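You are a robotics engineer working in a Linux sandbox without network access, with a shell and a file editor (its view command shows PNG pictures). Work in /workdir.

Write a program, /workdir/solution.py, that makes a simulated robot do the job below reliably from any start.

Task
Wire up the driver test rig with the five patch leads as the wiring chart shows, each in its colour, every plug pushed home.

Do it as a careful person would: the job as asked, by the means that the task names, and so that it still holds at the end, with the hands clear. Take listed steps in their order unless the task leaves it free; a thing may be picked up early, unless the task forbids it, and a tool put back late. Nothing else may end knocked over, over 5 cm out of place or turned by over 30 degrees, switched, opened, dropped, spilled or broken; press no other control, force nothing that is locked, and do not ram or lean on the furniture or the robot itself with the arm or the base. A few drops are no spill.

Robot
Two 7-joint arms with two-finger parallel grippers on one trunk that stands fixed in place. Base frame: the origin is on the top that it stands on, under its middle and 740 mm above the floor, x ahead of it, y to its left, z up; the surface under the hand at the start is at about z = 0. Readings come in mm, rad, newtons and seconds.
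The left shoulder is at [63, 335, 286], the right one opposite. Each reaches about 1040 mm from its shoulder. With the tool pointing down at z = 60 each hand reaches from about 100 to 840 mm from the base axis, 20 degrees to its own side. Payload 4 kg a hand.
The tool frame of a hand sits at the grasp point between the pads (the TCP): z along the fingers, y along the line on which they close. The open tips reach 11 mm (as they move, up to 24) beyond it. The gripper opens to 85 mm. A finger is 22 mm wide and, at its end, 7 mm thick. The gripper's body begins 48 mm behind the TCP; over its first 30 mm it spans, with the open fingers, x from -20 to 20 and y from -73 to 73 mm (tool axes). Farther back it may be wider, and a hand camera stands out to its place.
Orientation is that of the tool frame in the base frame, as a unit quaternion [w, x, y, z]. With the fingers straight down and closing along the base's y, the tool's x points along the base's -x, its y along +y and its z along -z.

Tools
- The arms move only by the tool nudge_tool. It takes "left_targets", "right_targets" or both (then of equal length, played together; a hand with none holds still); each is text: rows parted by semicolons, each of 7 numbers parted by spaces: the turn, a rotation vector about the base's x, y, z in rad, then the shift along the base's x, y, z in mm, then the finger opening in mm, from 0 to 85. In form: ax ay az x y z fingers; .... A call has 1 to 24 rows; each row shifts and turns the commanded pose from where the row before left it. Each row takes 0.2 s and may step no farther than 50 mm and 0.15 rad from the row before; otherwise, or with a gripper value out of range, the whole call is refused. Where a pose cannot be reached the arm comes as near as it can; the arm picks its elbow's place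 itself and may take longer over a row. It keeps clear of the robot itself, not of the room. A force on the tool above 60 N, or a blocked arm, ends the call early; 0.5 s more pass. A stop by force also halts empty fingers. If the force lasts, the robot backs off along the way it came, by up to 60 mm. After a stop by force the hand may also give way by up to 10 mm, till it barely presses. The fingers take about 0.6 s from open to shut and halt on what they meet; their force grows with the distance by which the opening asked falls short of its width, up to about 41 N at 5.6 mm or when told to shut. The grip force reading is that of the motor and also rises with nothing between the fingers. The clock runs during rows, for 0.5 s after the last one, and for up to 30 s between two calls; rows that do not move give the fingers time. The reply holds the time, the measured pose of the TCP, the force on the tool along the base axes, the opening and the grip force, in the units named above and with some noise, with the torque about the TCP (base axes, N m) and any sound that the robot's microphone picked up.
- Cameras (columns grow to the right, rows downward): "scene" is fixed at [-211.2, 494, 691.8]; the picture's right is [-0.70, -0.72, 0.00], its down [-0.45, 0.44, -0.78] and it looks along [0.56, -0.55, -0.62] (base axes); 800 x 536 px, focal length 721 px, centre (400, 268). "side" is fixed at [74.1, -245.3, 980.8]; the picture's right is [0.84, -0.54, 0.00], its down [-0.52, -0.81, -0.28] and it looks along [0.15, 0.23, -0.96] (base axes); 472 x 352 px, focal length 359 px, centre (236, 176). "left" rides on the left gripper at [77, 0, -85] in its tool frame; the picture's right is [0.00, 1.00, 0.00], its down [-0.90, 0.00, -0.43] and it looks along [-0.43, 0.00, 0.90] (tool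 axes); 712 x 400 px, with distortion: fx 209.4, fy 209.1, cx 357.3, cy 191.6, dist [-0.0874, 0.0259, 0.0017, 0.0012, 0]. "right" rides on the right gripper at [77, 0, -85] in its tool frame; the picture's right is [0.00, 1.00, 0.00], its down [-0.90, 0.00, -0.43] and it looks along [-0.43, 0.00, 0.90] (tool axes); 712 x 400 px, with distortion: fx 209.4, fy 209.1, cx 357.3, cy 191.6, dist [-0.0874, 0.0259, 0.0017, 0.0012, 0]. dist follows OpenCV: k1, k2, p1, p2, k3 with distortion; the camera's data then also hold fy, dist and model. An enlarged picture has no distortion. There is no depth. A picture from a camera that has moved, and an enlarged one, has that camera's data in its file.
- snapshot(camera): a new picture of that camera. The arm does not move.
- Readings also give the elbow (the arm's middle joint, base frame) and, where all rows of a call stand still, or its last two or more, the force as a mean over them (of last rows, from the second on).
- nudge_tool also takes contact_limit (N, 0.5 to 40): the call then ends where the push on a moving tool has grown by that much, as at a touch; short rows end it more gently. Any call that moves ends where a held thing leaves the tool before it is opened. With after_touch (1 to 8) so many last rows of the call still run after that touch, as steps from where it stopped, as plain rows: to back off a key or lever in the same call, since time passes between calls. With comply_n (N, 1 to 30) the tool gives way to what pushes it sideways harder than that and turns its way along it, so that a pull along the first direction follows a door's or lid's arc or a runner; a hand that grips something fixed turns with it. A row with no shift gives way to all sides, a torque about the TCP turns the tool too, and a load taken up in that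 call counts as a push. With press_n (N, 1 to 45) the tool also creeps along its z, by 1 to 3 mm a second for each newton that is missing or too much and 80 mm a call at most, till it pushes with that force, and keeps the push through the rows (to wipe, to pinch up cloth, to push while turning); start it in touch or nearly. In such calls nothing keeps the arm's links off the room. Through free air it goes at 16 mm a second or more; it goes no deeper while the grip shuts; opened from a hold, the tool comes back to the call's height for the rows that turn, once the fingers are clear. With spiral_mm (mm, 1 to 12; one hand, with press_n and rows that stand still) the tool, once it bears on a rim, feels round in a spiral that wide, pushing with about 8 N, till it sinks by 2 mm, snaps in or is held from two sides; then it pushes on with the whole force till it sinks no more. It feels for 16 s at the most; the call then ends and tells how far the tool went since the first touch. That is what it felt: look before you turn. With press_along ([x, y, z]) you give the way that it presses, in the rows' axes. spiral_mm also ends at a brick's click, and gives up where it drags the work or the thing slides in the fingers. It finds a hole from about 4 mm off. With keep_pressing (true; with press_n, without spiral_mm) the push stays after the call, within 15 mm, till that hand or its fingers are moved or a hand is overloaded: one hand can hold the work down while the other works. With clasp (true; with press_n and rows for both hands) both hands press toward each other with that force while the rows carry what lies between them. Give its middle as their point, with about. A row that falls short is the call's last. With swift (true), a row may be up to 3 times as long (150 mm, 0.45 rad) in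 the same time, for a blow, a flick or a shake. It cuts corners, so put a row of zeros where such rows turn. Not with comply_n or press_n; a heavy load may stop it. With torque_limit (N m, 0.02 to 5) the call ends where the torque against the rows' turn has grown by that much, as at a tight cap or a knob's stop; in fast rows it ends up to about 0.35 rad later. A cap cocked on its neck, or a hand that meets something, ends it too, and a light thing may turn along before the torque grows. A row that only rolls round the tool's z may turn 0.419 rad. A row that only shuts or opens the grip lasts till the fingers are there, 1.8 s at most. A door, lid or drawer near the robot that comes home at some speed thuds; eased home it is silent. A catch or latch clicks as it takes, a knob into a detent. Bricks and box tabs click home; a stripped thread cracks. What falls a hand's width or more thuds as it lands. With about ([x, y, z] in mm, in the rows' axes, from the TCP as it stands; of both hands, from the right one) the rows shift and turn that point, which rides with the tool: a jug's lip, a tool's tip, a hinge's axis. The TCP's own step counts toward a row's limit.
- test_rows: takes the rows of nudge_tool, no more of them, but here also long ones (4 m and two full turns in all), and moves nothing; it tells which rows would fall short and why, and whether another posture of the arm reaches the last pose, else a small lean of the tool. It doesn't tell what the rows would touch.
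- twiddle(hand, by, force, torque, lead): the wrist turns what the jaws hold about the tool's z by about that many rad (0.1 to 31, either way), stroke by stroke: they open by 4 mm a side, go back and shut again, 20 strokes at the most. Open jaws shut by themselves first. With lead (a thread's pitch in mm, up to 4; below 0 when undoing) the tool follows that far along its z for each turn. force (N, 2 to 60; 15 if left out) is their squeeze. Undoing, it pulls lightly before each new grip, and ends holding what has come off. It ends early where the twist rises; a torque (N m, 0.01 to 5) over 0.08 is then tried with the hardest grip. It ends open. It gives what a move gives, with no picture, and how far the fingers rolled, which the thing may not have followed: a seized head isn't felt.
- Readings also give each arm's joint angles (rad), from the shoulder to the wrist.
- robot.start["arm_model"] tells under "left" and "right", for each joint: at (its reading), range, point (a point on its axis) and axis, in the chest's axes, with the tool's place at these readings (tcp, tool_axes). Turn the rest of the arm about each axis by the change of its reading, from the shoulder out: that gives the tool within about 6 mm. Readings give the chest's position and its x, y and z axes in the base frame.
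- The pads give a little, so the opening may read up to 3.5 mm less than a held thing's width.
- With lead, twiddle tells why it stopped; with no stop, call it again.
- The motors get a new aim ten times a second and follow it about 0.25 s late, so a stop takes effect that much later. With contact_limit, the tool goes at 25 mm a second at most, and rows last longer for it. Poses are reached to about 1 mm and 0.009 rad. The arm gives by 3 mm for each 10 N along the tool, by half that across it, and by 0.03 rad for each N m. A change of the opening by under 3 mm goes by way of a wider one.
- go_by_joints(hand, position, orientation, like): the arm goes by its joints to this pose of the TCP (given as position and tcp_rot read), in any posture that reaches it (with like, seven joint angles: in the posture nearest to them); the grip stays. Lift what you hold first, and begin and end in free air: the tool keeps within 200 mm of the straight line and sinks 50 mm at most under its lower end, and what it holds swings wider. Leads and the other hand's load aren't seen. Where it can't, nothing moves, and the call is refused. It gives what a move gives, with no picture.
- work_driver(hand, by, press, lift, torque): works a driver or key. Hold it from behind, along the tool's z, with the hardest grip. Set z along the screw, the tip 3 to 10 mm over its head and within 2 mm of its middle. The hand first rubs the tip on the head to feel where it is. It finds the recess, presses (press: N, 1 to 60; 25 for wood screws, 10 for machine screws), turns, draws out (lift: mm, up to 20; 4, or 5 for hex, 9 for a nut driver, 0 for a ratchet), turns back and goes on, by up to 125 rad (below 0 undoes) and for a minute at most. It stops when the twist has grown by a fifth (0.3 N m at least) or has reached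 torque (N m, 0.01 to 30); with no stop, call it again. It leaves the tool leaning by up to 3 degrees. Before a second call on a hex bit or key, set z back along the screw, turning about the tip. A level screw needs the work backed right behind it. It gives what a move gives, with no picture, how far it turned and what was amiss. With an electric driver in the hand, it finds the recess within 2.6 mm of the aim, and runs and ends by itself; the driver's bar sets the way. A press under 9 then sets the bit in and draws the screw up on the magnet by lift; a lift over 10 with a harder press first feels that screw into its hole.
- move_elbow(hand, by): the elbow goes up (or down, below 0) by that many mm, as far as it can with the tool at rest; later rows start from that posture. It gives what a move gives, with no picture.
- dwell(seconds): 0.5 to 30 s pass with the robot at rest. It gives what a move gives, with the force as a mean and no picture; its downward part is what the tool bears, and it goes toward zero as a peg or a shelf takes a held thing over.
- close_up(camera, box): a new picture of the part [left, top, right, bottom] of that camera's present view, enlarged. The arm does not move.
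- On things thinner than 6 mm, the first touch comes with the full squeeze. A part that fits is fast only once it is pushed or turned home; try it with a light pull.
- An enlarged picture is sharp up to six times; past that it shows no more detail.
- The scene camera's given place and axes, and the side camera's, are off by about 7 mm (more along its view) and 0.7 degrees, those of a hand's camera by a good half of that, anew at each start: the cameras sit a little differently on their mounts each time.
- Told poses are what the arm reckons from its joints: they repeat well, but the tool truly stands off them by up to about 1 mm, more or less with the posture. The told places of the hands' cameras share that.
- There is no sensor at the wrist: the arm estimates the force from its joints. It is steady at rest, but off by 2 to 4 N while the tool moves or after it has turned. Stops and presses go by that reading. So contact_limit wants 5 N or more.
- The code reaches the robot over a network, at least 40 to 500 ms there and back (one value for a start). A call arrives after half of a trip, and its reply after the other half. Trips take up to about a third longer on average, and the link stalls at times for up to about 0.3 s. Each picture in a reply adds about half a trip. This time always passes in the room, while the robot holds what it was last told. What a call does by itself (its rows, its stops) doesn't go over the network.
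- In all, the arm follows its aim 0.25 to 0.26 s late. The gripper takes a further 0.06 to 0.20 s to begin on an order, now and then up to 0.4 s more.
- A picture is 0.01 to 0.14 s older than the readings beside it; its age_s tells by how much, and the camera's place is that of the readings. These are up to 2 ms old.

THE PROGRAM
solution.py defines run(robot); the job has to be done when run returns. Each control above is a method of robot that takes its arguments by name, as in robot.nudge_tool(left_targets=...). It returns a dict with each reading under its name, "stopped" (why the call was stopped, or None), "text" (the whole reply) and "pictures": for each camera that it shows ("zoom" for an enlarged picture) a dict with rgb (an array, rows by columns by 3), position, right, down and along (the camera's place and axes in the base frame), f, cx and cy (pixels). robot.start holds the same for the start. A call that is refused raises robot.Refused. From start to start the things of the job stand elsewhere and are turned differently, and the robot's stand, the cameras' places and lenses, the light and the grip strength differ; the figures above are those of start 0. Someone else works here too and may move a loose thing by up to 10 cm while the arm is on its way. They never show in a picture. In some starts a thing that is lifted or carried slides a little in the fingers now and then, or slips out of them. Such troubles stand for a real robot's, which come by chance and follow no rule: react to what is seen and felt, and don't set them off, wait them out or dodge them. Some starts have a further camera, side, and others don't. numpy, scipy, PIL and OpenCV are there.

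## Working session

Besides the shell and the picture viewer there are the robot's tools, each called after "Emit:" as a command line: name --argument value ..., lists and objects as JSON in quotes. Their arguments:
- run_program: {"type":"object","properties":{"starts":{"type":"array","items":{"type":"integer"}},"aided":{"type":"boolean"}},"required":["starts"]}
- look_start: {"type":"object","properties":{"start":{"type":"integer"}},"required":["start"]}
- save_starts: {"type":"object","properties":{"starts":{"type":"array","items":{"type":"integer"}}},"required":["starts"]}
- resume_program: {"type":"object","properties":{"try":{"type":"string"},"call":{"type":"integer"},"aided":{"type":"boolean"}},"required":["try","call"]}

Start 0 reads:
time: 0.0
left_position: [367.2, 81.5, 380.6]
left_tcp_rot: [0.0, 0.0, 1.0, 0.0]
left_force: [0.0, 0.0, 0.0]
left_torque: [0.0, 0.0, 0.0]
left_finger_gap: 85.1
left_gripper_force: 0.0
left_joint angles: [0.548, 0.199, -0.164, 1.401, 0.033, 1.543, 2.431]
left_elbow: [132.8, 291.9, 698.2]
right_position: [466.9, -277.9, 279.6]
right_tcp_rot: [0.001, -0.001, 1.0, 0.0]
right_force: [0.0, 0.0, 0.0]
right_torque: [0.0, 0.0, 0.0]
right_finger_gap: 85.1
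right_gripper_force: 0.0
right_joint angles: [-0.7, 0.665, -1.431, 1.604, 0.665, 1.457, 2.361]
right_elbow: [247.9, -501.9, 621.0]
chest position: [-0.0, -0.2, 285.9]
chest axes: [[1.0, 0.0004, 0.0], [-0.0004, 1.0, 0.0], [0.0, 0.0, 1.0]]
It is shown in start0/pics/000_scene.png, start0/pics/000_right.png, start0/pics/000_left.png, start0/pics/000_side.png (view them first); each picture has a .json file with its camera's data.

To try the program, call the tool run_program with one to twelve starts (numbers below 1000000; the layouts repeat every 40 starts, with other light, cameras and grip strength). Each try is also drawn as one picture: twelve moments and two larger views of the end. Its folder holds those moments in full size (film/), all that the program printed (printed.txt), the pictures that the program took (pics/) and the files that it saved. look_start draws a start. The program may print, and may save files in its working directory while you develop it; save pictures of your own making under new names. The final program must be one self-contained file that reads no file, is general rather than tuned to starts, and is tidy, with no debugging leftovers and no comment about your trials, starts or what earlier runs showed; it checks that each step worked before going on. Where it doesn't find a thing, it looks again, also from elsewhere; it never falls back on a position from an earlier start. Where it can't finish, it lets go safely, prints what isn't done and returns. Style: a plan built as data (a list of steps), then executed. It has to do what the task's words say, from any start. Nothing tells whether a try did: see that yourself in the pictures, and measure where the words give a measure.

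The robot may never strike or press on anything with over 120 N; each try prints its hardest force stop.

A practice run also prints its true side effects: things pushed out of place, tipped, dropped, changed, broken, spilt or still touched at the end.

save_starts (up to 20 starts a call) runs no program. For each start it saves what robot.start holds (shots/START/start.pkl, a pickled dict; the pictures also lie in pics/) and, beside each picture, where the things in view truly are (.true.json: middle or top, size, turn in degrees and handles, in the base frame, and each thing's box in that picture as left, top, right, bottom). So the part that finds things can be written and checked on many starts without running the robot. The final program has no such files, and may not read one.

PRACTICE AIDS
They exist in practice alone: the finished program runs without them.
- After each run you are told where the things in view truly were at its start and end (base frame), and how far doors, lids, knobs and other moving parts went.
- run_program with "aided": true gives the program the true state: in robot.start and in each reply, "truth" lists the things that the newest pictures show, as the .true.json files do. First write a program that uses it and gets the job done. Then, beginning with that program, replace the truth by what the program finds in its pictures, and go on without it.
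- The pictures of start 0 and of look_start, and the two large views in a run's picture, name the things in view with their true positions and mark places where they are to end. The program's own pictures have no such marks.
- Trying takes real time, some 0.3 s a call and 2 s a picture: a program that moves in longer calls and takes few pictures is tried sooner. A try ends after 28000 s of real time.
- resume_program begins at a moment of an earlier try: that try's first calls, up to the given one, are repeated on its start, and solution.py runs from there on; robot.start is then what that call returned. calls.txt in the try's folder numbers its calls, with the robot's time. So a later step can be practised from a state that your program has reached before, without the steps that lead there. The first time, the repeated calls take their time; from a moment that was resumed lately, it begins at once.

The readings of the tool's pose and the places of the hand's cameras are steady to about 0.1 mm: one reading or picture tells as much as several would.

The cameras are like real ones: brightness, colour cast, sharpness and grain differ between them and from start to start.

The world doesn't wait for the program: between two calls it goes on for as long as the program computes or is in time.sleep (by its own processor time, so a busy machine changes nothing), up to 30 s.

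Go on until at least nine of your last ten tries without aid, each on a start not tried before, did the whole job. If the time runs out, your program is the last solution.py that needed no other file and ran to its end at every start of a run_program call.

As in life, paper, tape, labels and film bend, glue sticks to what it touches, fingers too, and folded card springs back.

```bash
cd /workdir; ls -laR . | head -50; for f in start0/pics/*.json; do echo $f; cat $f; echo; done; nproc; free -g; python3 -V
```

```text
.:
total 16
drwxr-xr-x  4 agent agent 4096 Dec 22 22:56 .
drwxr-xr-x 22 root  root  4096 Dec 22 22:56 ..
drwxr-xr-x  2 agent agent 4096 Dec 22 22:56 pics
drwxr-xr-x  3 agent agent 4096 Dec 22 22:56 start0

./pics:
total 8
drwxr-xr-x 2 agent agent 4096 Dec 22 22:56 .
drwxr-xr-x 4 agent agent 4096 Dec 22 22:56 ..

./start0:
total 12
drwxr-xr-x 3 agent agent 4096 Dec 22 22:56 .
drwxr-xr-x 4 agent agent 4096 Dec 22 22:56 ..
drwxr-xr-x 2 agent agent 4096 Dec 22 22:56 pics

./start0/pics:
total 1688
drwxr-xr-x 2 agent agent   4096 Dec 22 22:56 .
drwxr-xr-x 3 agent agent   4096 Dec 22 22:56 ..
-rw-r--r-- 1 agent agent    270 Jan  1  1970 000_left.json
-rw-r--r-- 1 agent agent 372433 Jan  1  1970 000_left.png
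-rw-r--r-- 1 agent agent    270 Jan  1  1970 000_right.json
-rw-r--r-- 1 agent agent 373156 Jan  1  1970 000_right.png
-rw-r--r-- 1 agent agent    196 Jan  1  1970 000_scene.json
-rw-r--r-- 1 agent agent 676085 Jan  1  1970 000_scene.png
-rw-r--r-- 1 agent agent    194 Jan  1  1970 000_side.json
-rw-r--r-- 1 agent agent 273546 Jan  1  1970 000_side.png
start0/pics/000_left.json
{"position": [290.3, 80.9, 464.6], "right": [-0.0016, 1.0, -0.0029], "down": [0.9024, 0.0027, 0.4309], "along": [0.4309, -0.0019, -0.9024], "f": 209.4, "cx": 357.3, "cy": 191.6, "fy": 209.1, "dist": [-0.0874, 0.0259, 0.0017, 0.0012, 0], "model": "radial", "age_s": 0.04}
start0/pics/000_right.json
{"position": [389.9, -279.5, 364.4], "right": [-0.0021, 1.0, -0.0029], "down": [0.902, 0.0032, 0.4318], "along": [0.4318, -0.0017, -0.902], "f": 209.4, "cx": 357.3, "cy": 191.6, "fy": 209.1, "dist": [-0.0874, 0.0259, 0.0017, 0.0012, 0], "model": "radial", "age_s": 0.03}
start0/pics/000_scene.json
{"position": [-211.2, 494.0, 691.8], "right": [-0.698, -0.7161, 0.0], "down": [-0.4467, 0.4354, -0.7816], "along": [0.5597, -0.5455, -0.6238], "f": 721.0, "cx": 400.0, "cy": 268.0, "age_s": 0.035}
start0/pics/000_side.json
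{"position": [74.1, -245.3, 980.8], "right": [0.8399, -0.5428, 0.0], "down": [-0.5215, -0.807, -0.2771], "along": [0.1504, 0.2328, -0.9608], "f": 358.6, "cx": 236.0, "cy": 176.0, "age_s": 0.029}
2
               total        used        free      shared  buff/cache   available
Mem:               3           0           3           0           0           3
Swap:              0           0           0
Python 3.13.15
```

View /workdir/start0/pics/000_scene.png

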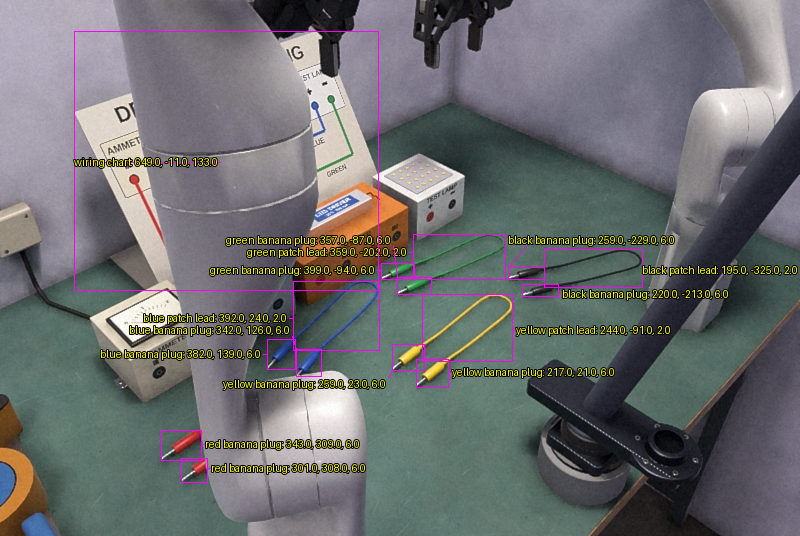

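View /workdir/start0/pics/000_right.png

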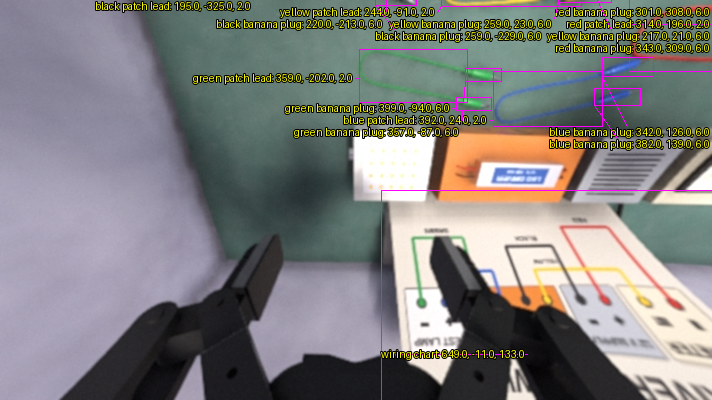

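View /workdir/start0/pics/000_left.png

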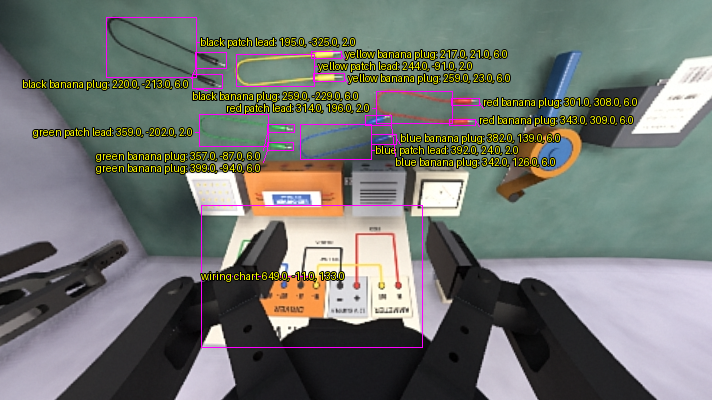

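View /workdir/start0/pics/000_side.png

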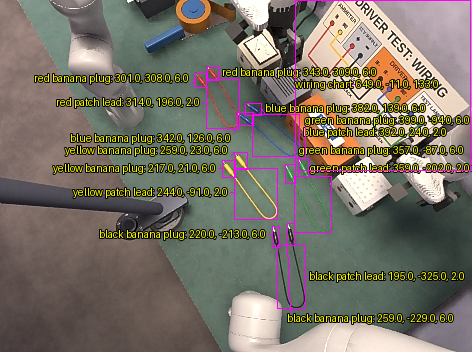

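Emit:
save_starts --starts '[0,1,2,3,4,5,6,7,8,9,10,11,12,13,14,15,16,17,18,19]'

```text
shots/0: start.pkl, pics/000_scene.true.json, pics/000_right.true.json, pics/000_left.true.json, pics/000_side.true.json
shots/1: start.pkl, pics/000_scene.true.json, pics/000_right.true.json, pics/000_left.true.json, pics/000_side.true.json
shots/2: start.pkl, pics/000_scene.true.json, pics/000_right.true.json, pics/000_left.true.json, pics/000_side.true.json
shots/3: start.pkl, pics/000_scene.true.json, pics/000_right.true.json, pics/000_left.true.json, pics/000_side.true.json
shots/4: start.pkl, pics/000_scene.true.json, pics/000_right.true.json, pics/000_left.true.json, pics/000_side.true.json
shots/5: start.pkl, pics/000_scene.true.json, pics/000_right.true.json, pics/000_left.true.json, pics/000_side.true.json
shots/6: start.pkl, pics/000_scene.true.json, pics/000_right.true.json, pics/000_left.true.json, pics/000_side.true.json
shots/7: start.pkl, pics/000_scene.true.json, pics/000_right.true.json, pics/000_left.true.json, pics/000_side.true.json
shots/8: start.pkl, pics/000_scene.true.json, pics/000_right.true.json, pics/000_left.true.json, pics/000_side.true.json
shots/9: start.pkl, pics/000_scene.true.json, pics/000_right.true.json, pics/000_left.true.json, pics/000_side.true.json
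shots/10: start.pkl, pics/000_scene.true.json, pics/000_right.true.json, pics/000_left.true.json, pics/000_side.true.json
shots/11: start.pkl, pics/000_scene.true.json, pics/000_right.true.json, pics/000_left.true.json, pics/000_side.true.json
shots/12: start.pkl, pics/000_scene.true.json, pics/000_right.true.json, pics/000_left.true.json, pics/000_side.true.json
shots/13: start.pkl, pics/000_scene.true.json, pics/000_right.true.json, pics/000_left.true.json, pics/000_side.true.json
shots/14: start.pkl, pics/000_scene.true.json, pics/000_right.true.json, pics/000_left.true.json, pics/000_side.true.json
shots/15: start.pkl, pics/000_scene.true.json, pics/000_right.true.json, pics/000_left.true.json, pics/000_side.true.json
shots/16: start.pkl, pics/000_scene.true.json, pics/000_right.true.json, pics/000_left.true.json, pics/000_side.true.json
shots/17: start.pkl, pics/000_scene.true.json, pics/000_right.true.json, pics/000_left.true.json, pics/000_side.true.json
shots/18: start.pkl, pics/000_scene.true.json, pics/000_right.true.json, pics/000_left.true.json, pics/000_side.true.json
shots/19: start.pkl, pics/000_scene.true.json, pics/000_right.true.json, pics/000_left.true.json, pics/000_side.true.json
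```

Emit:
save_starts --starts '[20,21,22,23,24,25,26,27,28,29,30,31,32,33,34,35,36,37,38,39]'

```text
shots/20: start.pkl, pics/000_scene.true.json, pics/000_right.true.json, pics/000_left.true.json, pics/000_side.true.json
shots/21: start.pkl, pics/000_scene.true.json, pics/000_right.true.json, pics/000_left.true.json, pics/000_side.true.json
shots/22: start.pkl, pics/000_scene.true.json, pics/000_right.true.json, pics/000_left.true.json, pics/000_side.true.json
shots/23: start.pkl, pics/000_scene.true.json, pics/000_right.true.json, pics/000_left.true.json, pics/000_side.true.json
shots/24: start.pkl, pics/000_scene.true.json, pics/000_right.true.json, pics/000_left.true.json, pics/000_side.true.json
shots/25: start.pkl, pics/000_scene.true.json, pics/000_right.true.json, pics/000_left.true.json, pics/000_side.true.json
shots/26: start.pkl, pics/000_scene.true.json, pics/000_right.true.json, pics/000_left.true.json, pics/000_side.true.json
shots/27: start.pkl, pics/000_scene.true.json, pics/000_right.true.json, pics/000_left.true.json, pics/000_side.true.json
shots/28: start.pkl, pics/000_scene.true.json, pics/000_right.true.json, pics/000_left.true.json, pics/000_side.true.json
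shots/29: start.pkl, pics/000_scene.true.json, pics/000_right.true.json, pics/000_left.true.json, pics/000_side.true.json
shots/30: start.pkl, pics/000_scene.true.json, pics/000_right.true.json, pics/000_left.true.json, pics/000_side.true.json
shots/31: start.pkl, pics/000_scene.true.json, pics/000_right.true.json, pics/000_left.true.json, pics/000_side.true.json
shots/32: start.pkl, pics/000_scene.true.json, pics/000_right.true.json, pics/000_left.true.json, pics/000_side.true.json
shots/33: start.pkl, pics/000_scene.true.json, pics/000_right.true.json, pics/000_left.true.json, pics/000_side.true.json
shots/34: start.pkl, pics/000_scene.true.json, pics/000_right.true.json, pics/000_left.true.json, pics/000_side.true.json
shots/35: start.pkl, pics/000_scene.true.json, pics/000_right.true.json, pics/000_left.true.json, pics/000_side.true.json
shots/36: start.pkl, pics/000_scene.true.json, pics/000_right.true.json, pics/000_left.true.json, pics/000_side.true.json
shots/37: start.pkl, pics/000_scene.true.json, pics/000_right.true.json, pics/000_left.true.json, pics/000_side.true.json
shots/38: start.pkl, pics/000_scene.true.json, pics/000_right.true.json, pics/000_left.true.json, pics/000_side.true.json
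shots/39: start.pkl, pics/000_scene.true.json, pics/000_right.true.json, pics/000_left.true.json, pics/000_side.true.json
```

```bash
cd /workdir; ls -R shots/0 shots/1; cat shots/0/pics/000_left.true.json; python3 -c "
import pickle
d=pickle.load(open('shots/0/start.pkl','rb'))
for k,v in d.items():
    if k=='pictures':
        for c,p in v.items(): print(c,{a:(b if a!='rgb' else b.shape) for a,b in p.items()})
    else: print(k,repr(v))
"; pip list 2>/dev/null
```

```text
shots/0:
pics
start.pkl

shots/0/pics:
000_left.json
000_left.png
000_left.true.json
000_right.json
000_right.png
000_right.true.json
000_scene.json
000_scene.png
000_scene.true.json
000_side.json
000_side.png
000_side.true.json

shots/1:
pics
start.pkl

shots/1/pics:
000_left.json
000_left.png
000_left.true.json
000_right.json
000_right.png
000_right.true.json
000_scene.json
000_scene.png
000_scene.true.json
000_side.json
000_side.png
000_side.true.json
{"time_s": 0.0, "things": [{"name": "red patch lead", "centre": [314.0, 196.0, 2.0], "corners": [[289.0, 131.0, 2.0], [319.0, 126.0, 2.0], [344.0, 280.0, 6.0], [302.0, 279.0, 6.0]], "top_z": 6.0, "box": [376, 91, 452, 123]}, {"name": "red banana plug", "centre": [301.0, 308.0, 6.0], "size": [12.0, 12.0, 59.0], "yaw": 2.0, "tilt": 90, "foot_top_z": [-2.0, 13.0], "box": [451, 98, 479, 105]}, {"name": "red banana plug", "centre": [343.0, 309.0, 6.0], "size": [12.0, 12.0, 59.0], "yaw": 2.0, "tilt": 90, "foot_top_z": [-2.0, 13.0], "box": [449, 119, 475, 125]}, {"name": "yellow patch lead", "centre": [244.0, -91.0, 2.0], "corners": [[219.0, -8.0, 6.0], [232.0, -160.0, 2.0], [263.0, -159.0, 2.0], [261.0, -6.0, 6.0]], "top_z": 6.0, "box": [236, 54, 314, 86]}, {"name": "yellow banana plug", "centre": [217.0, 21.0, 6.0], "size": [12.0, 12.0, 59.0], "yaw": 3.0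, "tilt": 90, "foot_top_z": [-2.0, 13.0], "box": [311, 51, 341, 58]}, {"name": "yellow banana plug", "centre": [259.0, 23.0, 6.0], "size": [12.0, 12.0, 59.0], "yaw": 3.0, "tilt": 90, "foot_top_z": [-2.0, 13.0], "box": [313, 73, 344, 81]}, {"name": "black patch lead", "centre": [195.0, -325.0, 2.0], "corners": [[154.0, -382.0, 2.0], [183.0, -394.0, 2.0], [248.0, -255.0, 6.0], [209.0, -239.0, 6.0]], "top_z": 6.0, "box": [106, 17, 196, 77]}, {"name": "black banana plug", "centre": [220.0, -213.0, 6.0], "size": [12.0, 12.0, 59.0], "yaw": -23.0, "tilt": 90, "foot_top_z": [-2.0, 13.0], "box": [195, 52, 226, 68]}, {"name": "black banana plug", "centre": [259.0, -229.0, 6.0], "size": [12.0, 12.0, 59.0], "yaw": -23.0, "tilt": 90, "foot_top_z": [-2.0, 13.0], "box": [192, 74, 222, 88]}, {"name": "blue patch lead", "centre": [392.0, 24.0, 2.0], "corners": [[351.0, 98.0, 6.0], [395.0, -48.0, 2.0], [424.0, -38.0, 2.0], [391.0, 112.0, 6.0]], "top_z": 6.0, "box": [300, 124, 371, 159]}, {"name": "blue banana plug", "centre": [342.0, 126.0, 6.0], "size": [12.0, 12.0, 59.0], "yaw": 18.0, "tilt": 90, "foot_top_z": [-2.0, 13.0], "box": [365, 115, 391, 125]}, {"name": "blue banana plug", "centre": [382.0, 139.0, 6.0], "size": [12.0, 12.0, 59.0], "yaw": 18.0, "tilt": 90, "foot_top_z": [-2.0, 13.0], "box": [371, 134, 396, 144]}, {"name": "green patch lead", "centre": [359.0, -202.0, 2.0], "corners": [[333.0, -267.0, 2.0], [363.0, -272.0, 2.0], [394.0, -122.0, 6.0], [352.0, -115.0, 6.0]], "top_z": 6.0, "box": [199, 114, 268, 146]}, {"name": "green banana plug", "centre": [357.0, -87.0, 6.0], "size": [12.0, 12.0, 59.0], "yaw": -9.0, "tilt": 90, "foot_top_z": [-2.0, 13.0], "box": [267, 124, 294, 132]}, {"name": "green banana plug", "centre": [399.0, -94.0, 6.0], "size": [12.0, 12.0, 59.0], "yaw":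 -9.0, "tilt": 90, "foot_top_z": [-2.0, 13.0], "box": [267, 142, 293, 150]}, {"name": "wiring chart", "centre": [649.0, -11.0, 133.0], "size": [420.0, 193.0, 265.0], "yaw": -90.0, "tilt": 0, "foot_top_z": [0.0, 265.0], "box": [201, 205, 422, 347]}]}stopped None
text 'time: 0.0\nleft_position: [367.2, 81.5, 380.6]\nleft_tcp_rot: [0.0, 0.0, 1.0, 0.0]\nleft_force: [0.0, 0.0, 0.0]\nleft_torque: [0.0, 0.0, 0.0]\nleft_finger_gap: 85.1\nleft_gripper_force: 0.0\nleft_joint angles: [0.548, 0.199, -0.164, 1.401, 0.033, 1.543, 2.431]\nleft_elbow: [132.8, 291.9, 698.2]\nright_position: [466.9, -277.9, 279.6]\nright_tcp_rot: [0.001, -0.001, 1.0, 0.0]\nright_force: [0.0, 0.0, 0.0]\nright_torque: [0.0, 0.0, 0.0]\nright_finger_gap: 85.1\nright_gripper_force: 0.0\nright_joint angles: [-0.7, 0.665, -1.431, 1.604, 0.665, 1.457, 2.361]\nright_elbow: [247.9, -501.9, 621.0]\nchest position: [-0.0, -0.2, 285.9]\nchest axes: [[1.0, 0.0004, 0.0], [-0.0004, 1.0, 0.0], [0.0, 0.0, 1.0]]'
time 0.0
left_position [367.2, 81.5, 380.6]
left_tcp_rot [0.0, 0.0, 1.0, 0.0]
left_force [0.0, 0.0, 0.0]
left_torque [0.0, 0.0, 0.0]
left_finger_gap 85.1
left_gripper_force 0.0
left_joint angles [0.548, 0.199, -0.164, 1.401, 0.033, 1.543, 2.431]
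left_elbow [132.8, 291.9, 698.2]
right_position [466.9, -277.9, 279.6]
right_tcp_rot [0.001, -0.001, 1.0, 0.0]
right_force [0.0, 0.0, 0.0]
right_torque [0.0, 0.0, 0.0]
right_finger_gap 85.1
right_gripper_force 0.0
right_joint angles [-0.7, 0.665, -1.431, 1.604, 0.665, 1.457, 2.361]
right_elbow [247.9, -501.9, 621.0]
chest position [-0.0, -0.2, 285.9]
chest axes [[1.0, 0.0004, 0.0], [-0.0004, 1.0, 0.0], [0.0, 0.0, 1.0]]
scene {'position': array([-211.2,  494. ,  691.8]), 'right': array([-0.698 , -0.7161,  0.    ]), 'down': array([-0.4467,  0.4354, -0.7816]), 'along': array([ 0.5597, -0.5455, -0.6238]), 'f': 721.0, 'cx': 400.0, 'cy': 268.0, 'age_s': 0.035, 'rgb': (536, 800, 3)}
right {'position': array([ 389.9, -279.5,  364.4]), 'right': array([-0.0021,  1.    , -0.0029]), 'down': array([0.902 , 0.0032, 0.4318]), 'along': array([ 0.4318, -0.0017, -0.902 ]), 'f': 209.4, 'cx': 357.3, 'cy': 191.6, 'fy': 209.1, 'dist': array([-0.0874,  0.0259,  0.0017,  0.0012,  0.    ]), 'model': 'radial', 'age_s': 0.03, 'rgb': (400, 712, 3)}
left {'position': array([290.3,  80.9, 464.6]), 'right': array([-0.0016,  1.    , -0.0029]), 'down': array([0.9024, 0.0027, 0.4309]), 'along': array([ 0.4309, -0.0019, -0.9024]), 'f': 209.4, 'cx': 357.3, 'cy': 191.6, 'fy': 209.1, 'dist': array([-0.0874,  0.0259,  0.0017,  0.0012,  0.    ]), 'model': 'radial', 'age_s': 0.04, 'rgb': (400, 712, 3)}
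side {'position': array([  74.1, -245.3,  980.8]), 'right': array([ 0.8399, -0.5428,  0.    ]), 'down': array([-0.5215, -0.807 , -0.2771]), 'along': array([ 0.1504,  0.2328, -0.9608]), 'f': 358.6, 'cx': 236.0, 'cy': 176.0, 'age_s': 0.029, 'rgb': (352, 472, 3)}
arm_model {'left': {'at': [0.54821, 0.19984, -0.16476, 1.40098, 0.03281, 1.5427, 2.43072], 'range': [[-3.05433, 3.05433], [-2.19911, 2.19911], [-3.05433, 3.05433], [0.03491, 2.53073], [-3.05433, 3.05433], [-2.04204, 2.04204], [-3.05433, 3.05433]], 'point': [[60.0, 330.0, -128.3], [62.8, 334.6, 0.0], [101.8, 318.3, 206.2], [133.3, 291.7, 412.6], [287.0, 150.9, 407.2], [367.2, 81.7, 404.3], [367.2, 81.5, 236.8]], 'axis': [[0.0, 0.0, -1.0], [0.5211, 0.8535, 0.0], [0.1694, -0.1034, 0.9801], [0.6513, 0.7581, -0.0326], [0.7577, -0.652, -0.0273], [0.6523, 0.758, 0.0003], [0.0008, -0.0004, -1.0]], 'slides': [False, False, False, False, False, False, False], 'tcp': [367.3, 81.5, 94.8], 'tool_axes': [[-1.0, -0.0003, -0.0008], [-0.0003, 1.0, -0.0004], [0.0008, -0.0004, -1.0]]}, 'right': {'at': [-0.69935, 0.66567, -1.43065, 1.60448, 0.66445, 1.45718, 2.36073], 'range': [[-3.05433, 3.05433], [-2.19911, 2.19911], [-3.05433, 3.05433], [0.03491, 2.53073], [-3.05433, 3.05433], [-2.04204, 2.04204], [-3.05433, 3.05433]], 'point': [[60.0, -330.0, -128.3], [56.5, -334.1, 0.0], [151.9, -422.6, 165.5], [248.1, -502.4, 334.9], [391.8, -352.6, 315.3], [466.4, -278.3, 303.4], [466.5, -278.2, 135.9]], 'axis': [[0.0, 0.0, 1.0], [0.6437, 0.7653, 0.0], [-0.4726, 0.3975, -0.7865], [-0.5061, 0.6082, 0.6115], [-0.7051, -0.7001, 0.1126], [-0.7047, 0.7095, -0.0015], [-0.0016, 0.0005, 1.0]], 'slides': [False, False, False, False, False, False, False], 'tcp': [466.8, -278.3, -6.1], 'tool_axes': [[-1.0, -0.001, -0.0016], [-0.001, 1.0, -0.0005], [0.0016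, -0.0005, -1.0]]}}
```

```bash
cd /workdir; python3 -c "
import json,glob,pickle
for s in range(40):
    T={}
    for f in glob.glob(f'shots/{s}/pics/*.true.json'):
        for t in json.load(open(f))['things']:
            T[(t['name'],tuple(t['centre']))]=t
    d=pickle.load(open(f'shots/{s}/start.pkl','rb'))
    print(s,list(d['pictures']),d['left_position'],d['right_position'],d['chest position'],d['arm_model']['left']['point'][0])
    print('   ',[ (k[0].split()[0],int(k[1][0]),int(k[1][1]),int(k[1][2]),t.get('yaw')) for k,t in sorted(T.items()) if 'lead' not in k[0]])
"; python3 -c "
import numpy, scipy, cv2, PIL; print(numpy.__version__, scipy.__version__, cv2.__version__, PIL.__version__)"; python3 -c "import matplotlib" ; python3 -c "import torch"; python3 -c "import sklearn"; fc-list | head -30; which gcc g++ cc
```

```text
0 ['scene', 'right', 'left', 'side'] [367.2, 81.5, 380.6] [466.9, -277.9, 279.6] [-0.0, -0.2, 285.9] [60.0, 330.0, -128.3]
    [('black', 220, -213, 6, -23.0), ('black', 259, -229, 6, -23.0), ('blue', 342, 126, 6, 18.0), ('blue', 382, 139, 6, 18.0), ('green', 357, -87, 6, -9.0), ('green', 399, -94, 6, -9.0), ('red', 301, 308, 6, 2.0), ('red', 343, 309, 6, 2.0), ('wiring', 649, -11, 133, -90.0), ('yellow', 217, 21, 6, 3.0), ('yellow', 259, 23, 6, 3.0)]
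1 ['scene', 'right', 'left', 'side'] [459.4, 18.8, 377.5] [439.1, -519.5, 318.7] [0.1, 0.2, 285.7] [60.0, 330.0, -128.3]
    [('black', 332, -381, 6, -36.0), ('black', 366, -406, 6, -36.0), ('blue', 320, 41, 6, 18.0), ('blue', 360, 54, 6, 18.0), ('green', 338, -98, 6, -29.0), ('green', 374, -117, 6, -28.0), ('red', 133, 110, 6, -4.0), ('red', 175, 107, 6, -4.0), ('wiring', 649, -110, 133, -90.0), ('yellow', 159, -14, 6, -9.0), ('yellow', 204, -15, 6, -3.0)]
2 ['scene', 'right', 'left', 'side'] [362.7, 100.2, 385.3] [387.2, -248.1, 381.3] [-0.2, 0.1, 285.8] [60.0, 330.0, -128.3]
    [('black', 335, -280, 6, -18.0), ('black', 375, -293, 6, -18.0), ('blue', 297, 268, 6, 23.0), ('blue', 336, 284, 6, 23.0), ('green', 312, -134, 6, -21.0), ('green', 352, -149, 6, -21.0), ('red', 130, 284, 6, 5.0), ('red', 172, 287, 6, 5.0), ('wiring', 649, -10, 133, -90.0), ('yellow', 220, -26, 6, -6.0), ('yellow', 262, -30, 6, -6.0)]
3 ['scene', 'right', 'left', 'side'] [425.3, 174.7, 372.2] [490.8, -233.3, 297.5] [0.1, 0.1, 285.8] [60.0, 330.0, -128.3]
    [('black', 213, -226, 6, 25.0), ('black', 251, -208, 6, 25.0), ('blue', 355, 230, 6, -22.0), ('blue', 382, 219, 6, -19.0), ('green', 324, -16, 6, 21.0), ('green', 363, -1, 6, 21.0), ('red', 199, 319, 6, 37.0), ('red', 233, 344, 6, 37.0), ('wiring', 649, -10, 133, -90.0), ('yellow', 140, -37, 6, -14.0), ('yellow', 180, -48, 6, -14.0)]
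4 ['scene', 'right', 'left', 'side'] [445.6, 112.3, 314.8] [407.8, -213.3, 354.7] [-0.0, -0.1, 285.9] [60.0, 330.0, -128.3]
    [('black', 238, -219, 6, 24.0), ('black', 277, -202, 6, 23.0), ('blue', 351, 224, 6, 14.0), ('blue', 391, 234, 6, 14.0), ('green', 337, -88, 6, -10.0), ('green', 378, -95, 6, -10.0), ('red', 172, 326, 6, 12.0), ('red', 213, 335, 6, 12.0), ('wiring', 649, -10, 133, -90.0), ('yellow', 227, 65, 6, 3.0), ('yellow', 269, 67, 6, 3.0)]
5 ['scene', 'right', 'left', 'side'] [542.7, -26.8, 283.8] [398.0, -478.1, 358.6] [0.1, 0.0, 285.8] [60.0, 330.0, -128.3]
    [('black', 229, -312, 6, 1.0), ('black', 271, -311, 6, 1.0), ('blue', 332, 185, 6, 9.0), ('blue', 373, 192, 6, 9.0), ('green', 289, -215, 6, -2.0), ('green', 331, -217, 6, -2.0), ('red', 223, 224, 6, -23.0), ('red', 262, 208, 6, -23.0), ('wiring', 649, -110, 133, -90.0), ('yellow', 167, -105, 6, 9.0), ('yellow', 209, -98, 6, 9.0)]
6 ['scene', 'right', 'left', 'side'] [458.9, 26.9, 367.9] [370.1, -273.0, 381.5] [0.1, -0.0, 285.7] [60.0, 330.0, -128.3]
    [('black', 153, -226, 6, 16.0), ('black', 194, -215, 6, 16.0), ('blue', 268, 168, 6, -22.0), ('blue', 307, 153, 6, -22.0), ('green', 269, -56, 6, -11.0), ('green', 310, -64, 6, -11.0), ('red', 96, 170, 6, 8.0), ('red', 138, 176, 6, 8.0), ('wiring', 599, -60, 133, -90.0), ('yellow', 164, 13, 6, -15.0), ('yellow', 204, 2, 6, -15.0)]
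7 ['scene', 'right', 'left', 'side'] [447.7, 105.6, 304.4] [468.1, -276.2, 334.8] [-0.2, 0.1, 285.7] [60.0, 330.0, -128.3]
    [('black', 213, -204, 6, -5.0), ('black', 255, -208, 6, -5.0), ('blue', 323, 139, 6, 8.0), ('blue', 365, 145, 6, 8.0), ('green', 336, -23, 6, -19.0), ('green', 376, -37, 6, -19.0), ('red', 240, 307, 6, 1.0), ('red', 282, 308, 6, 1.0), ('wiring', 649, -10, 133, -90.0), ('yellow', 199, 50, 6, -25.0), ('yellow', 237, 32, 6, -25.0)]
8 ['scene', 'right', 'left', 'side'] [457.6, 44.7, 382.0] [363.1, -281.7, 387.4] [0.0, -0.0, 285.7] [60.0, 330.0, -128.3]
    [('black', 183, -295, 6, 34.0), ('black', 218, -272, 6, 34.0), ('blue', 258, 58, 6, -32.0), ('blue', 294, 36, 6, -32.0), ('green', 237, -113, 6, -7.0), ('green', 278, -118, 6, -7.0), ('red', 99, 220, 6, -19.0), ('red', 139, 206, 6, -19.0), ('wiring', 599, -60, 133, -90.0), ('yellow', 145, -75, 6, 30.0), ('yellow', 182, -54, 6, 30.0)]
9 ['scene', 'right', 'left', 'side'] [480.7, 254.1, 305.3] [443.1, -124.2, 325.7] [0.1, 0.0, 285.7] [60.0, 330.0, -128.3]
    [('black', 150, -3, 6, -25.0), ('black', 188, -21, 6, -24.0), ('blue', 345, 295, 6, 20.0), ('blue', 385, 309, 6, 20.0), ('green', 332, -49, 6, -6.0), ('green', 374, -53, 6, -6.0), ('red', 156, 368, 6, 29.0), ('red', 193, 388, 6, 29.0), ('wiring', 641, 31, 133, -90.0), ('yellow', 222, 116, 6, -29.0), ('yellow', 258, 95, 6, -29.0)]
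10 ['scene', 'right', 'left', 'side'] [447.5, 104.7, 319.5] [476.2, -262.3, 285.8] [-0.0, -0.2, 285.9] [60.0, 330.0, -128.3]
    [('black', 236, -273, 6, 22.0), ('black', 275, -257, 6, 22.0), ('blue', 304, 217, 6, 16.0), ('blue', 345, 229, 6, 16.0), ('green', 326, -124, 6, 24.0), ('green', 364, -106, 6, 24.0), ('red', 225, 378, 6, -4.0), ('red', 267, 375, 6, -4.0), ('wiring', 649, -10, 133, -90.0), ('yellow', 166, -49, 6, 31.0), ('yellow', 202, -28, 6, 31.0)]
11 ['scene', 'right', 'left', 'side'] [542.2, 45.2, 286.9] [366.7, -277.7, 350.1] [-0.0, 0.0, 285.8] [60.0, 330.0, -128.3]
    [('black', 229, -320, 6, 30.0), ('black', 265, -299, 6, 30.0), ('blue', 302, 184, 6, -33.0), ('blue', 338, 161, 6, -32.0), ('green', 338, -82, 6, 30.0), ('green', 374, -61, 6, 30.0), ('red', 195, 159, 6, 32.0), ('red', 228, 167, 6, 35.0), ('wiring', 649, -60, 133, -90.0), ('yellow', 330, 61, 6, 2.0), ('yellow', 372, 62, 6, 2.0)]
12 ['scene', 'right', 'left', 'side'] [348.9, 141.1, 385.4] [478.1, -258.6, 309.8] [-0.0, 0.0, 285.8] [60.0, 330.0, -128.3]
    [('black', 303, -290, 6, 11.0), ('black', 344, -282, 6, 11.0), ('blue', 316, 248, 6, 0.0), ('blue', 358, 248, 6, 0.0), ('green', 321, -36, 6, 32.0), ('green', 357, -14, 6, 32.0), ('red', 205, 299, 6, -31.0), ('red', 241, 277, 6, -31.0), ('wiring', 649, -10, 133, -90.0), ('yellow', 178, 24, 6, 25.0), ('yellow', 216, 42, 6, 25.0)]
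13 ['scene', 'right', 'left', 'side'] [459.2, 18.5, 375.1] [417.3, -467.1, 368.1] [0.2, -0.1, 285.8] [60.0, 330.0, -128.3]
    [('black', 226, -254, 6, 5.0), ('black', 268, -250, 6, 5.0), ('blue', 358, 45, 6, 15.0), ('blue', 399, 56, 6, 15.0), ('green', 341, -281, 6, 21.0), ('green', 380, -266, 6, 21.0), ('red', 332, 272, 6, -21.0), ('red', 371, 257, 6, -21.0), ('wiring', 649, -110, 133, -90.0), ('yellow', 219, -35, 6, 26.0), ('yellow', 256, -17, 6, 26.0)]
14 ['scene', 'right', 'left', 'side'] [387.7, 247.2, 361.2] [375.8, -18.0, 311.6] [0.1, -0.1, 285.8] [60.0, 330.0, -128.3]
    [('black', 282, -70, 6, -3.0), ('black', 324, -72, 6, -3.0), ('blue', 261, 294, 6, 8.0), ('blue', 303, 300, 6, 8.0), ('green', 234, 26, 6, -5.0), ('green', 276, 23, 6, -4.0), ('red', 170, 370, 6, 14.0), ('red', 211, 381, 6, 14.0), ('wiring', 599, 90, 133, -90.0), ('yellow', 124, 195, 6, 20.0), ('yellow', 164, 209, 6, 20.0)]
15 ['scene', 'right', 'left', 'side'] [456.8, 48.8, 365.3] [397.1, -424.3, 377.0] [-0.0, -0.2, 286.0] [60.0, 330.0, -128.3]
    [('black', 209, -284, 6, 24.0), ('black', 248, -268, 6, 24.0), ('blue', 306, 133, 6, -25.0), ('blue', 344, 115, 6, -25.0), ('green', 341, -138, 6, 6.0), ('green', 383, -134, 6, 6.0), ('red', 89, 116, 6, -18.0), ('red', 129, 103, 6, -18.0), ('wiring', 639, -109, 133, -89.0), ('yellow', 218, -1, 6, 4.0), ('yellow', 260, 1, 6, 3.0)]
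16 ['scene', 'right', 'left', 'side'] [538.9, 74.5, 336.9] [355.1, -292.0, 386.6] [0.0, -0.1, 285.8] [60.0, 330.0, -128.3]
    [('black', 254, -326, 6, -25.0), ('black', 292, -344, 6, -25.0), ('blue', 289, 115, 6, 23.0), ('blue', 327, 131, 6, 23.0), ('green', 283, -233, 6, 9.0), ('green', 324, -227, 6, 9.0), ('red', 300, 296, 6, -25.0), ('red', 338, 278, 6, -25.0), ('wiring', 599, -60, 133, -90.0), ('yellow', 117, -33, 6, 1.0), ('yellow', 159, -33, 6, 1.0)]
17 ['scene', 'right', 'left', 'side'] [448.7, 100.5, 287.0] [512.5, -449.2, 299.6] [-0.0, 0.0, 285.9] [60.0, 330.0, -128.3]
    [('black', 215, -282, 6, 29.0), ('black', 253, -262, 6, 24.0), ('blue', 310, 86, 6, 6.0), ('blue', 352, 90, 6, 6.0), ('green', 337, -165, 6, -23.0), ('green', 376, -181, 6, -23.0), ('red', 199, 209, 6, 23.0), ('red', 238, 226, 6, 23.0), ('wiring', 649, -60, 133, -90.0), ('yellow', 156, -56, 6, 19.0), ('yellow', 196, -42, 6, 19.0)]
18 ['scene', 'right', 'left', 'side'] [458.7, -25.0, 388.6] [431.2, -455.4, 369.1] [0.0, -0.0, 285.9] [60.0, 330.0, -128.3]
    [('black', 319, -381, 6, 9.0), ('black', 361, -374, 6, 9.0), ('blue', 338, 26, 6, -17.0), ('blue', 375, 11, 6, -22.0), ('green', 322, -205, 6, -1.0), ('green', 364, -206, 6, -1.0), ('red', 96, 180, 6, 27.0), ('red', 133, 199, 6, 27.0), ('wiring', 649, -110, 133, -90.0), ('yellow', 224, -18, 6, 14.0), ('yellow', 264, -12, 6, 11.0)]
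19 ['scene', 'right', 'left', 'side'] [433.1, 155.9, 323.6] [452.2, -301.3, 289.4] [-0.1, -0.1, 285.9] [60.0, 330.0, -128.3]
    [('black', 194, -179, 6, 10.0), ('black', 236, -172, 6, 10.0), ('blue', 289, 230, 6, -18.0), ('blue', 329, 217, 6, -18.0), ('green', 353, -115, 6, 1.0), ('green', 395, -114, 6, 1.0), ('red', 232, 335, 6, 6.0), ('red', 274, 339, 6, 6.0), ('wiring', 643, -18, 133, -91.0), ('yellow', 143, -26, 6, 17.0), ('yellow', 183, -13, 6, 17.0)]
20 ['scene', 'right', 'left', 'side'] [445.5, 113.9, 310.5] [409.4, -209.5, 355.4] [0.0, -0.0, 285.9] [60.0, 330.0, -128.3]
    [('black', 242, -174, 6, -14.0), ('black', 282, -184, 6, -14.0), ('blue', 342, 209, 6, -31.0), ('blue', 378, 187, 6, -31.0), ('green', 368, -71, 6, -3.0), ('green', 410, -73, 6, -3.0), ('red', 224, 300, 6, 23.0), ('red', 263, 317, 6, 23.0), ('wiring', 649, -10, 133, -90.0), ('yellow', 228, 48, 6, -23.0), ('yellow', 267, 32, 6, -23.0)]
21 ['scene', 'right', 'left', 'side'] [446.1, 112.7, 280.2] [497.3, -219.8, 282.0] [-0.1, 0.0, 285.8] [60.0, 330.0, -128.3]
    [('black', 270, -270, 6, -27.0), ('black', 308, -289, 6, -27.0), ('blue', 314, 229, 6, 10.0), ('blue', 355, 236, 6, 10.0), ('green', 308, -38, 6, 3.0), ('green', 350, -36, 6, 3.0), ('red', 226, 337, 6, 10.0), ('red', 267, 345, 6, 10.0), ('wiring', 649, -10, 133, -90.0), ('yellow', 205, 90, 6, 22.0), ('yellow', 244, 105, 6, 22.0)]
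22 ['scene', 'right', 'left', 'side'] [478.7, 258.5, 317.4] [363.5, -95.8, 376.4] [-0.1, 0.1, 285.8] [60.0, 330.0, -128.3]
    [('black', 233, -145, 6, -22.0), ('black', 272, -160, 6, -22.0), ('blue', 281, 197, 6, 2.0), ('blue', 323, 198, 6, 2.0), ('green', 348, -12, 6, -4.0), ('green', 390, -14, 6, -4.0), ('red', 122, 273, 6, 0.0), ('red', 164, 273, 6, 0.0), ('wiring', 642, 23, 133, -91.0), ('yellow', 193, 99, 6, -20.0), ('yellow', 212, 100, 6, -6.0)]
23 ['scene', 'right', 'left', 'side'] [452.4, 83.1, 326.9] [444.7, -443.2, 326.8] [0.1, 0.2, 285.9] [60.0, 330.0, -128.3]
    [('black', 126, -217, 6, 13.0), ('black', 167, -208, 6, 13.0), ('blue', 281, 185, 6, 18.0), ('blue', 322, 198, 6, 18.0), ('green', 300, -217, 6, 12.0), ('green', 341, -208, 6, 12.0), ('red', 53, 160, 6, 4.0), ('red', 95, 163, 6, 4.0), ('wiring', 595, -68, 133, -91.0), ('yellow', 135, -1, 6, -21.0), ('yellow', 174, -16, 6, -21.0)]
24 ['scene', 'right', 'left', 'side'] [423.6, 178.7, 324.1] [419.8, -188.1, 376.7] [0.1, -0.0, 285.8] [60.0, 330.0, -128.3]
    [('black', 228, -157, 6, -17.0), ('black', 268, -170, 6, -17.0), ('blue', 295, 195, 6, -11.0), ('blue', 336, 186, 6, -11.0), ('green', 306, -80, 6, -30.0), ('green', 342, -101, 6, -30.0), ('red', 331, 307, 6, 18.0), ('red', 371, 319, 6, 18.0), ('wiring', 649, -10, 133, -90.0), ('yellow', 154, -22, 6, 33.0), ('yellow', 189, 1, 6, 33.0)]
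25 ['scene', 'right', 'left', 'side'] [351.6, 133.3, 379.0] [457.6, -293.4, 302.9] [-0.1, 0.2, 285.9] [60.0, 330.0, -128.3]
    [('black', 214, -203, 6, 35.0), ('black', 248, -179, 6, 35.0), ('blue', 355, 241, 6, 10.0), ('blue', 396, 248, 6, 10.0), ('green', 346, -97, 6, 6.0), ('green', 388, -93, 6, 6.0), ('red', 192, 383, 6, -14.0), ('red', 232, 373, 6, -14.0), ('wiring', 643, -6, 133, -88.0), ('yellow', 245, 56, 6, 6.0), ('yellow', 287, 60, 6, 6.0)]
26 ['scene', 'right', 'left', 'side'] [356.8, 118.6, 365.4] [487.9, -240.0, 316.5] [-0.0, -0.2, 285.9] [60.0, 330.0, -128.3]
    [('black', 245, -249, 6, -9.0), ('black', 287, -255, 6, -9.0), ('blue', 340, 300, 6, -28.0), ('blue', 378, 281, 6, -28.0), ('green', 335, -62, 6, -5.0), ('green', 377, -65, 6, -5.0), ('red', 194, 359, 6, -33.0), ('red', 229, 336, 6, -33.0), ('wiring', 649, -10, 133, -90.0), ('yellow', 153, 38, 6, 10.0), ('yellow', 194, 45, 6, 10.0)]
27 ['scene', 'right', 'left', 'side'] [447.4, 106.8, 295.8] [404.9, -218.7, 367.7] [-0.0, -0.1, 285.9] [60.0, 330.0, -128.3]
    [('black', 215, -162, 6, -14.0), ('black', 256, -172, 6, -14.0), ('blue', 355, 246, 6, -15.0), ('blue', 396, 235, 6, -15.0), ('green', 360, -29, 6, -6.0), ('green', 402, -34, 6, -6.0), ('red', 230, 242, 6, 9.0), ('red', 272, 249, 6, 9.0), ('wiring', 649, -10, 133, -90.0), ('yellow', 174, 57, 6, 27.0), ('yellow', 212, 76, 6, 27.0)]
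28 ['scene', 'right', 'left', 'side'] [438.2, 137.5, 287.3] [487.6, -238.5, 323.9] [-0.1, 0.0, 285.7] [60.0, 330.0, -128.3]
    [('black', 148, -53, 6, 9.0), ('black', 189, -46, 6, 9.0), ('blue', 358, 249, 6, -18.0), ('blue', 398, 236, 6, -18.0), ('green', 338, -179, 6, -17.0), ('green', 378, -191, 6, -17.0), ('red', 279, 318, 6, 23.0), ('red', 318, 335, 6, 23.0), ('wiring', 649, -10, 133, -90.0), ('yellow', 236, 102, 6, -16.0), ('yellow', 276, 91, 6, -16.0)]
29 ['scene', 'right', 'left', 'side'] [432.9, 154.8, 281.4] [382.0, -256.3, 373.0] [0.1, 0.2, 285.7] [60.0, 330.0, -128.3]
    [('black', 163, -152, 6, 21.0), ('black', 202, -136, 6, 21.0), ('blue', 334, 279, 6, 11.0), ('blue', 375, 287, 6, 11.0), ('green', 331, -132, 6, -9.0), ('green', 373, -139, 6, -9.0), ('red', 166, 229, 6, -14.0), ('red', 206, 219, 6, -14.0), ('wiring', 645, -13, 133, -91.0), ('yellow', 167, -29, 6, -38.0), ('yellow', 200, -55, 6, -38.0)]
30 ['scene', 'right', 'left', 'side'] [542.4, 31.7, 296.1] [409.2, -475.2, 350.7] [0.2, 0.2, 285.5] [60.0, 330.0, -128.3]
    [('black', 212, -273, 6, 2.0), ('black', 254, -271, 6, 2.0), ('blue', 362, 88, 6, 11.0), ('blue', 404, 96, 6, 11.0), ('green', 340, -125, 6, -28.0), ('green', 377, -145, 6, -28.0), ('red', 131, 157, 6, 26.0), ('red', 169, 175, 6, 26.0), ('wiring', 649, -110, 133, -90.0), ('yellow', 335, -16, 6, -3.0), ('yellow', 377, -18, 6, -3.0)]
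31 ['scene', 'right', 'left', 'side'] [447.7, 102.9, 285.9] [419.2, -189.0, 337.4] [-0.1, 0.0, 285.7] [60.0, 330.0, -128.3]
    [('black', 230, -170, 6, 29.0), ('black', 267, -149, 6, 30.0), ('blue', 302, 222, 6, -7.0), ('blue', 344, 217, 6, -7.0), ('green', 345, -157, 6, -35.0), ('green', 382, -181, 6, -32.0), ('red', 140, 273, 6, -9.0), ('red', 181, 267, 6, -9.0), ('wiring', 641, -20, 133, -91.0), ('yellow', 238, 93, 6, -20.0), ('yellow', 277, 79, 6, -20.0)]
32 ['scene', 'right', 'left', 'side'] [353.0, 130.0, 387.2] [466.6, -278.6, 328.1] [-0.1, -0.2, 285.8] [60.0, 330.0, -128.3]
    [('black', 213, -139, 6, -2.0), ('black', 255, -140, 6, -2.0), ('blue', 291, 217, 6, 14.0), ('blue', 332, 228, 6, 14.0), ('green', 334, -85, 6, 11.0), ('green', 375, -77, 6, 11.0), ('red', 135, 216, 6, -18.0), ('red', 175, 203, 6, -18.0), ('wiring', 649, -10, 133, -90.0), ('yellow', 232, 71, 6, -20.0), ('yellow', 271, 56, 6, -20.0)]
33 ['scene', 'right', 'left', 'side'] [443.3, 122.7, 304.7] [472.7, -268.5, 324.6] [-0.0, 0.1, 285.8] [60.0, 330.0, -128.3]
    [('black', 236, -167, 6, 7.0), ('black', 278, -162, 6, 7.0), ('blue', 344, 233, 6, 22.0), ('blue', 383, 249, 6, 22.0), ('green', 291, -56, 6, 8.0), ('green', 332, -50, 6, 8.0), ('red', 138, 230, 6, 22.0), ('red', 177, 246, 6, 22.0), ('wiring', 650, -25, 133, -90.0), ('yellow', 181, 40, 6, -18.0), ('yellow', 221, 28, 6, -18.0)]
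34 ['scene', 'right', 'left', 'side'] [431.6, 158.6, 321.2] [457.6, -292.2, 325.9] [0.1, -0.1, 285.7] [60.0, 330.0, -128.3]
    [('black', 232, -152, 6, 13.0), ('black', 272, -143, 6, 14.0), ('blue', 336, 146, 6, -30.0), ('blue', 373, 126, 6, -30.0), ('green', 335, -135, 6, 24.0), ('green', 373, -118, 6, 24.0), ('red', 196, 265, 6, -28.0), ('red', 233, 245, 6, -28.0), ('wiring', 649, -10, 133, -90.0), ('yellow', 185, 44, 6, 25.0), ('yellow', 198, 49, 6, 37.0)]
35 ['scene', 'right', 'left', 'side'] [458.0, 43.5, 380.4] [375.1, -267.2, 355.3] [-0.1, -0.0, 285.6] [60.0, 330.0, -128.3]
    [('black', 165, -225, 6, 3.0), ('black', 201, -236, 6, 5.0), ('blue', 278, 236, 6, -9.0), ('blue', 320, 229, 6, -9.0), ('green', 293, -202, 6, -37.0), ('green', 327, -227, 6, -39.0), ('red', 145, 274, 6, 19.0), ('red', 185, 288, 6, 19.0), ('wiring', 593, -69, 133, -89.0), ('yellow', 97, -63, 6, 4.0), ('yellow', 138, -60, 6, 4.0)]
36 ['scene', 'right', 'left', 'side'] [429.1, 167.3, 343.1] [419.0, -190.9, 341.8] [-0.1, 0.1, 285.9] [60.0, 330.0, -128.3]
    [('black', 229, -161, 6, 1.0), ('black', 271, -160, 6, 1.0), ('blue', 250, 93, 6, 29.0), ('blue', 285, 117, 6, 34.0), ('green', 332, -143, 6, 19.0), ('green', 372, -129, 6, 19.0), ('red', 162, 233, 6, 15.0), ('red', 202, 244, 6, 15.0), ('wiring', 649, -10, 133, -90.0), ('yellow', 331, 103, 6, -7.0), ('yellow', 376, 97, 6, -1.0)]
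37 ['scene', 'right', 'left', 'side'] [535.7, 89.3, 312.9] [499.2, -451.2, 341.7] [-0.0, 0.0, 285.8] [60.0, 330.0, -128.3]
    [('black', 269, -307, 6, -28.0), ('black', 306, -327, 6, -28.0), ('blue', 371, 121, 6, -13.0), ('blue', 412, 112, 6, -13.0), ('green', 326, -201, 6, 24.0), ('green', 364, -184, 6, 24.0), ('red', 143, 229, 6, 33.0), ('red', 178, 251, 6, 33.0), ('wiring', 649, -60, 133, -90.0), ('yellow', 135, -55, 6, -12.0), ('yellow', 176, -64, 6, -12.0)]
38 ['scene', 'right', 'left', 'side'] [426.8, 172.0, 354.1] [429.1, -164.9, 290.1] [-0.1, -0.1, 285.7] [60.0, 330.0, -128.3]
    [('black', 340, -243, 6, 21.0), ('black', 379, -228, 6, 21.0), ('blue', 344, 309, 6, -4.0), ('blue', 386, 306, 6, -4.0), ('green', 300, -19, 6, 20.0), ('green', 340, -4, 6, 20.0), ('red', 211, 269, 6, 7.0), ('red', 253, 275, 6, 7.0), ('wiring', 641, 42, 133, -90.0), ('yellow', 165, 2, 6, 24.0), ('yellow', 203, 19, 6, 24.0)]
39 ['scene', 'right', 'left', 'side'] [433.6, 152.1, 335.7] [479.4, -256.8, 285.2] [0.0, -0.1, 285.7] [60.0, 330.0, -128.3]
    [('black', 285, -289, 6, 1.0), ('black', 328, -289, 6, -1.0), ('blue', 308, 184, 6, -6.0), ('blue', 350, 179, 6, -6.0), ('green', 344, -147, 6, -10.0), ('green', 386, -154, 6, -10.0), ('red', 262, 337, 6, -21.0), ('red', 301, 322, 6, -21.0), ('wiring', 649, -10, 133, -90.0), ('yellow', 204, -16, 6, 26.0), ('yellow', 241, 2, 6, 26.0)]
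2.3.5 1.16.1 4.12.0 12.3.0Traceback (most recent call last):
  File "<string>", line 1, in <module>
    import matplotlib
ModuleNotFoundError: No module named 'matplotlib'
Traceback (most recent call last):
  File "<string>", line 1, in <module>
    import torch
ModuleNotFoundError: No module named 'torch'
Traceback (most recent call last):
  File "<string>", line 1, in <module>
    import sklearn
ModuleNotFoundError: No module named 'sklearn'
bash: fc-list: command not found
which: no gcc in (/usr/local/sbin:/usr/local/bin:/usr/sbin:/usr/bin:/sbin:/bin)
which: no g++ in (/usr/local/sbin:/usr/local/bin:/usr/sbin:/usr/bin:/sbin:/bin)
which: no cc in (/usr/local/sbin:/usr/local/bin:/usr/sbin:/usr/bin:/sbin:/bin)
```

```bash
cd /workdir; mkdir -p tmp; cat > mont.py <<'E'
import sys,cv2,numpy as np
def mont(files,cols,out,scale=1.0,labels=None):
    ims=[cv2.imread(f) if isinstance(f,str) else f for f in files]
    ims=[cv2.resize(i,None,fx=scale,fy=scale,interpolation=cv2.INTER_AREA if scale<1 else cv2.INTER_CUBIC) for i in ims]
    h=max(i.shape[0] for i in ims);w=max(i.shape[1] for i in ims)
    rows=(len(ims)+cols-1)//cols
    M=np.zeros((rows*h,cols*w,3),np.uint8)
    for k,i in enumerate(ims):
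        r,c=divmod(k,cols);M[r*h:r*h+i.shape[0],c*w:c*w+i.shape[1]]=i
        l=labels[k] if labels else (files[k][-28:] if isinstance(files[k],str) else str(k))
        cv2.putText(M,l,(c*w+3,r*h+12),0,0.4,(0,0,0),3);cv2.putText(M,l,(c*w+3,r*h+12),0,0.4,(0,255,255),1)
    cv2.imwrite(out,M)
if __name__=='__main__':
    mont(sys.argv[4:],int(sys.argv[2]),sys.argv[1],float(sys.argv[3]))
E
python3 mont.py tmp/a.png 3 0.8 shots/{0,1,2,3,4,5,6,7,8}/pics/000_scene.png; python3 mont.py tmp/b.png 3 0.9 shots/{0,1,2,3,4,5,6,7,8,9,10,11}/pics/000_left.png
```

```text
(no output)
```

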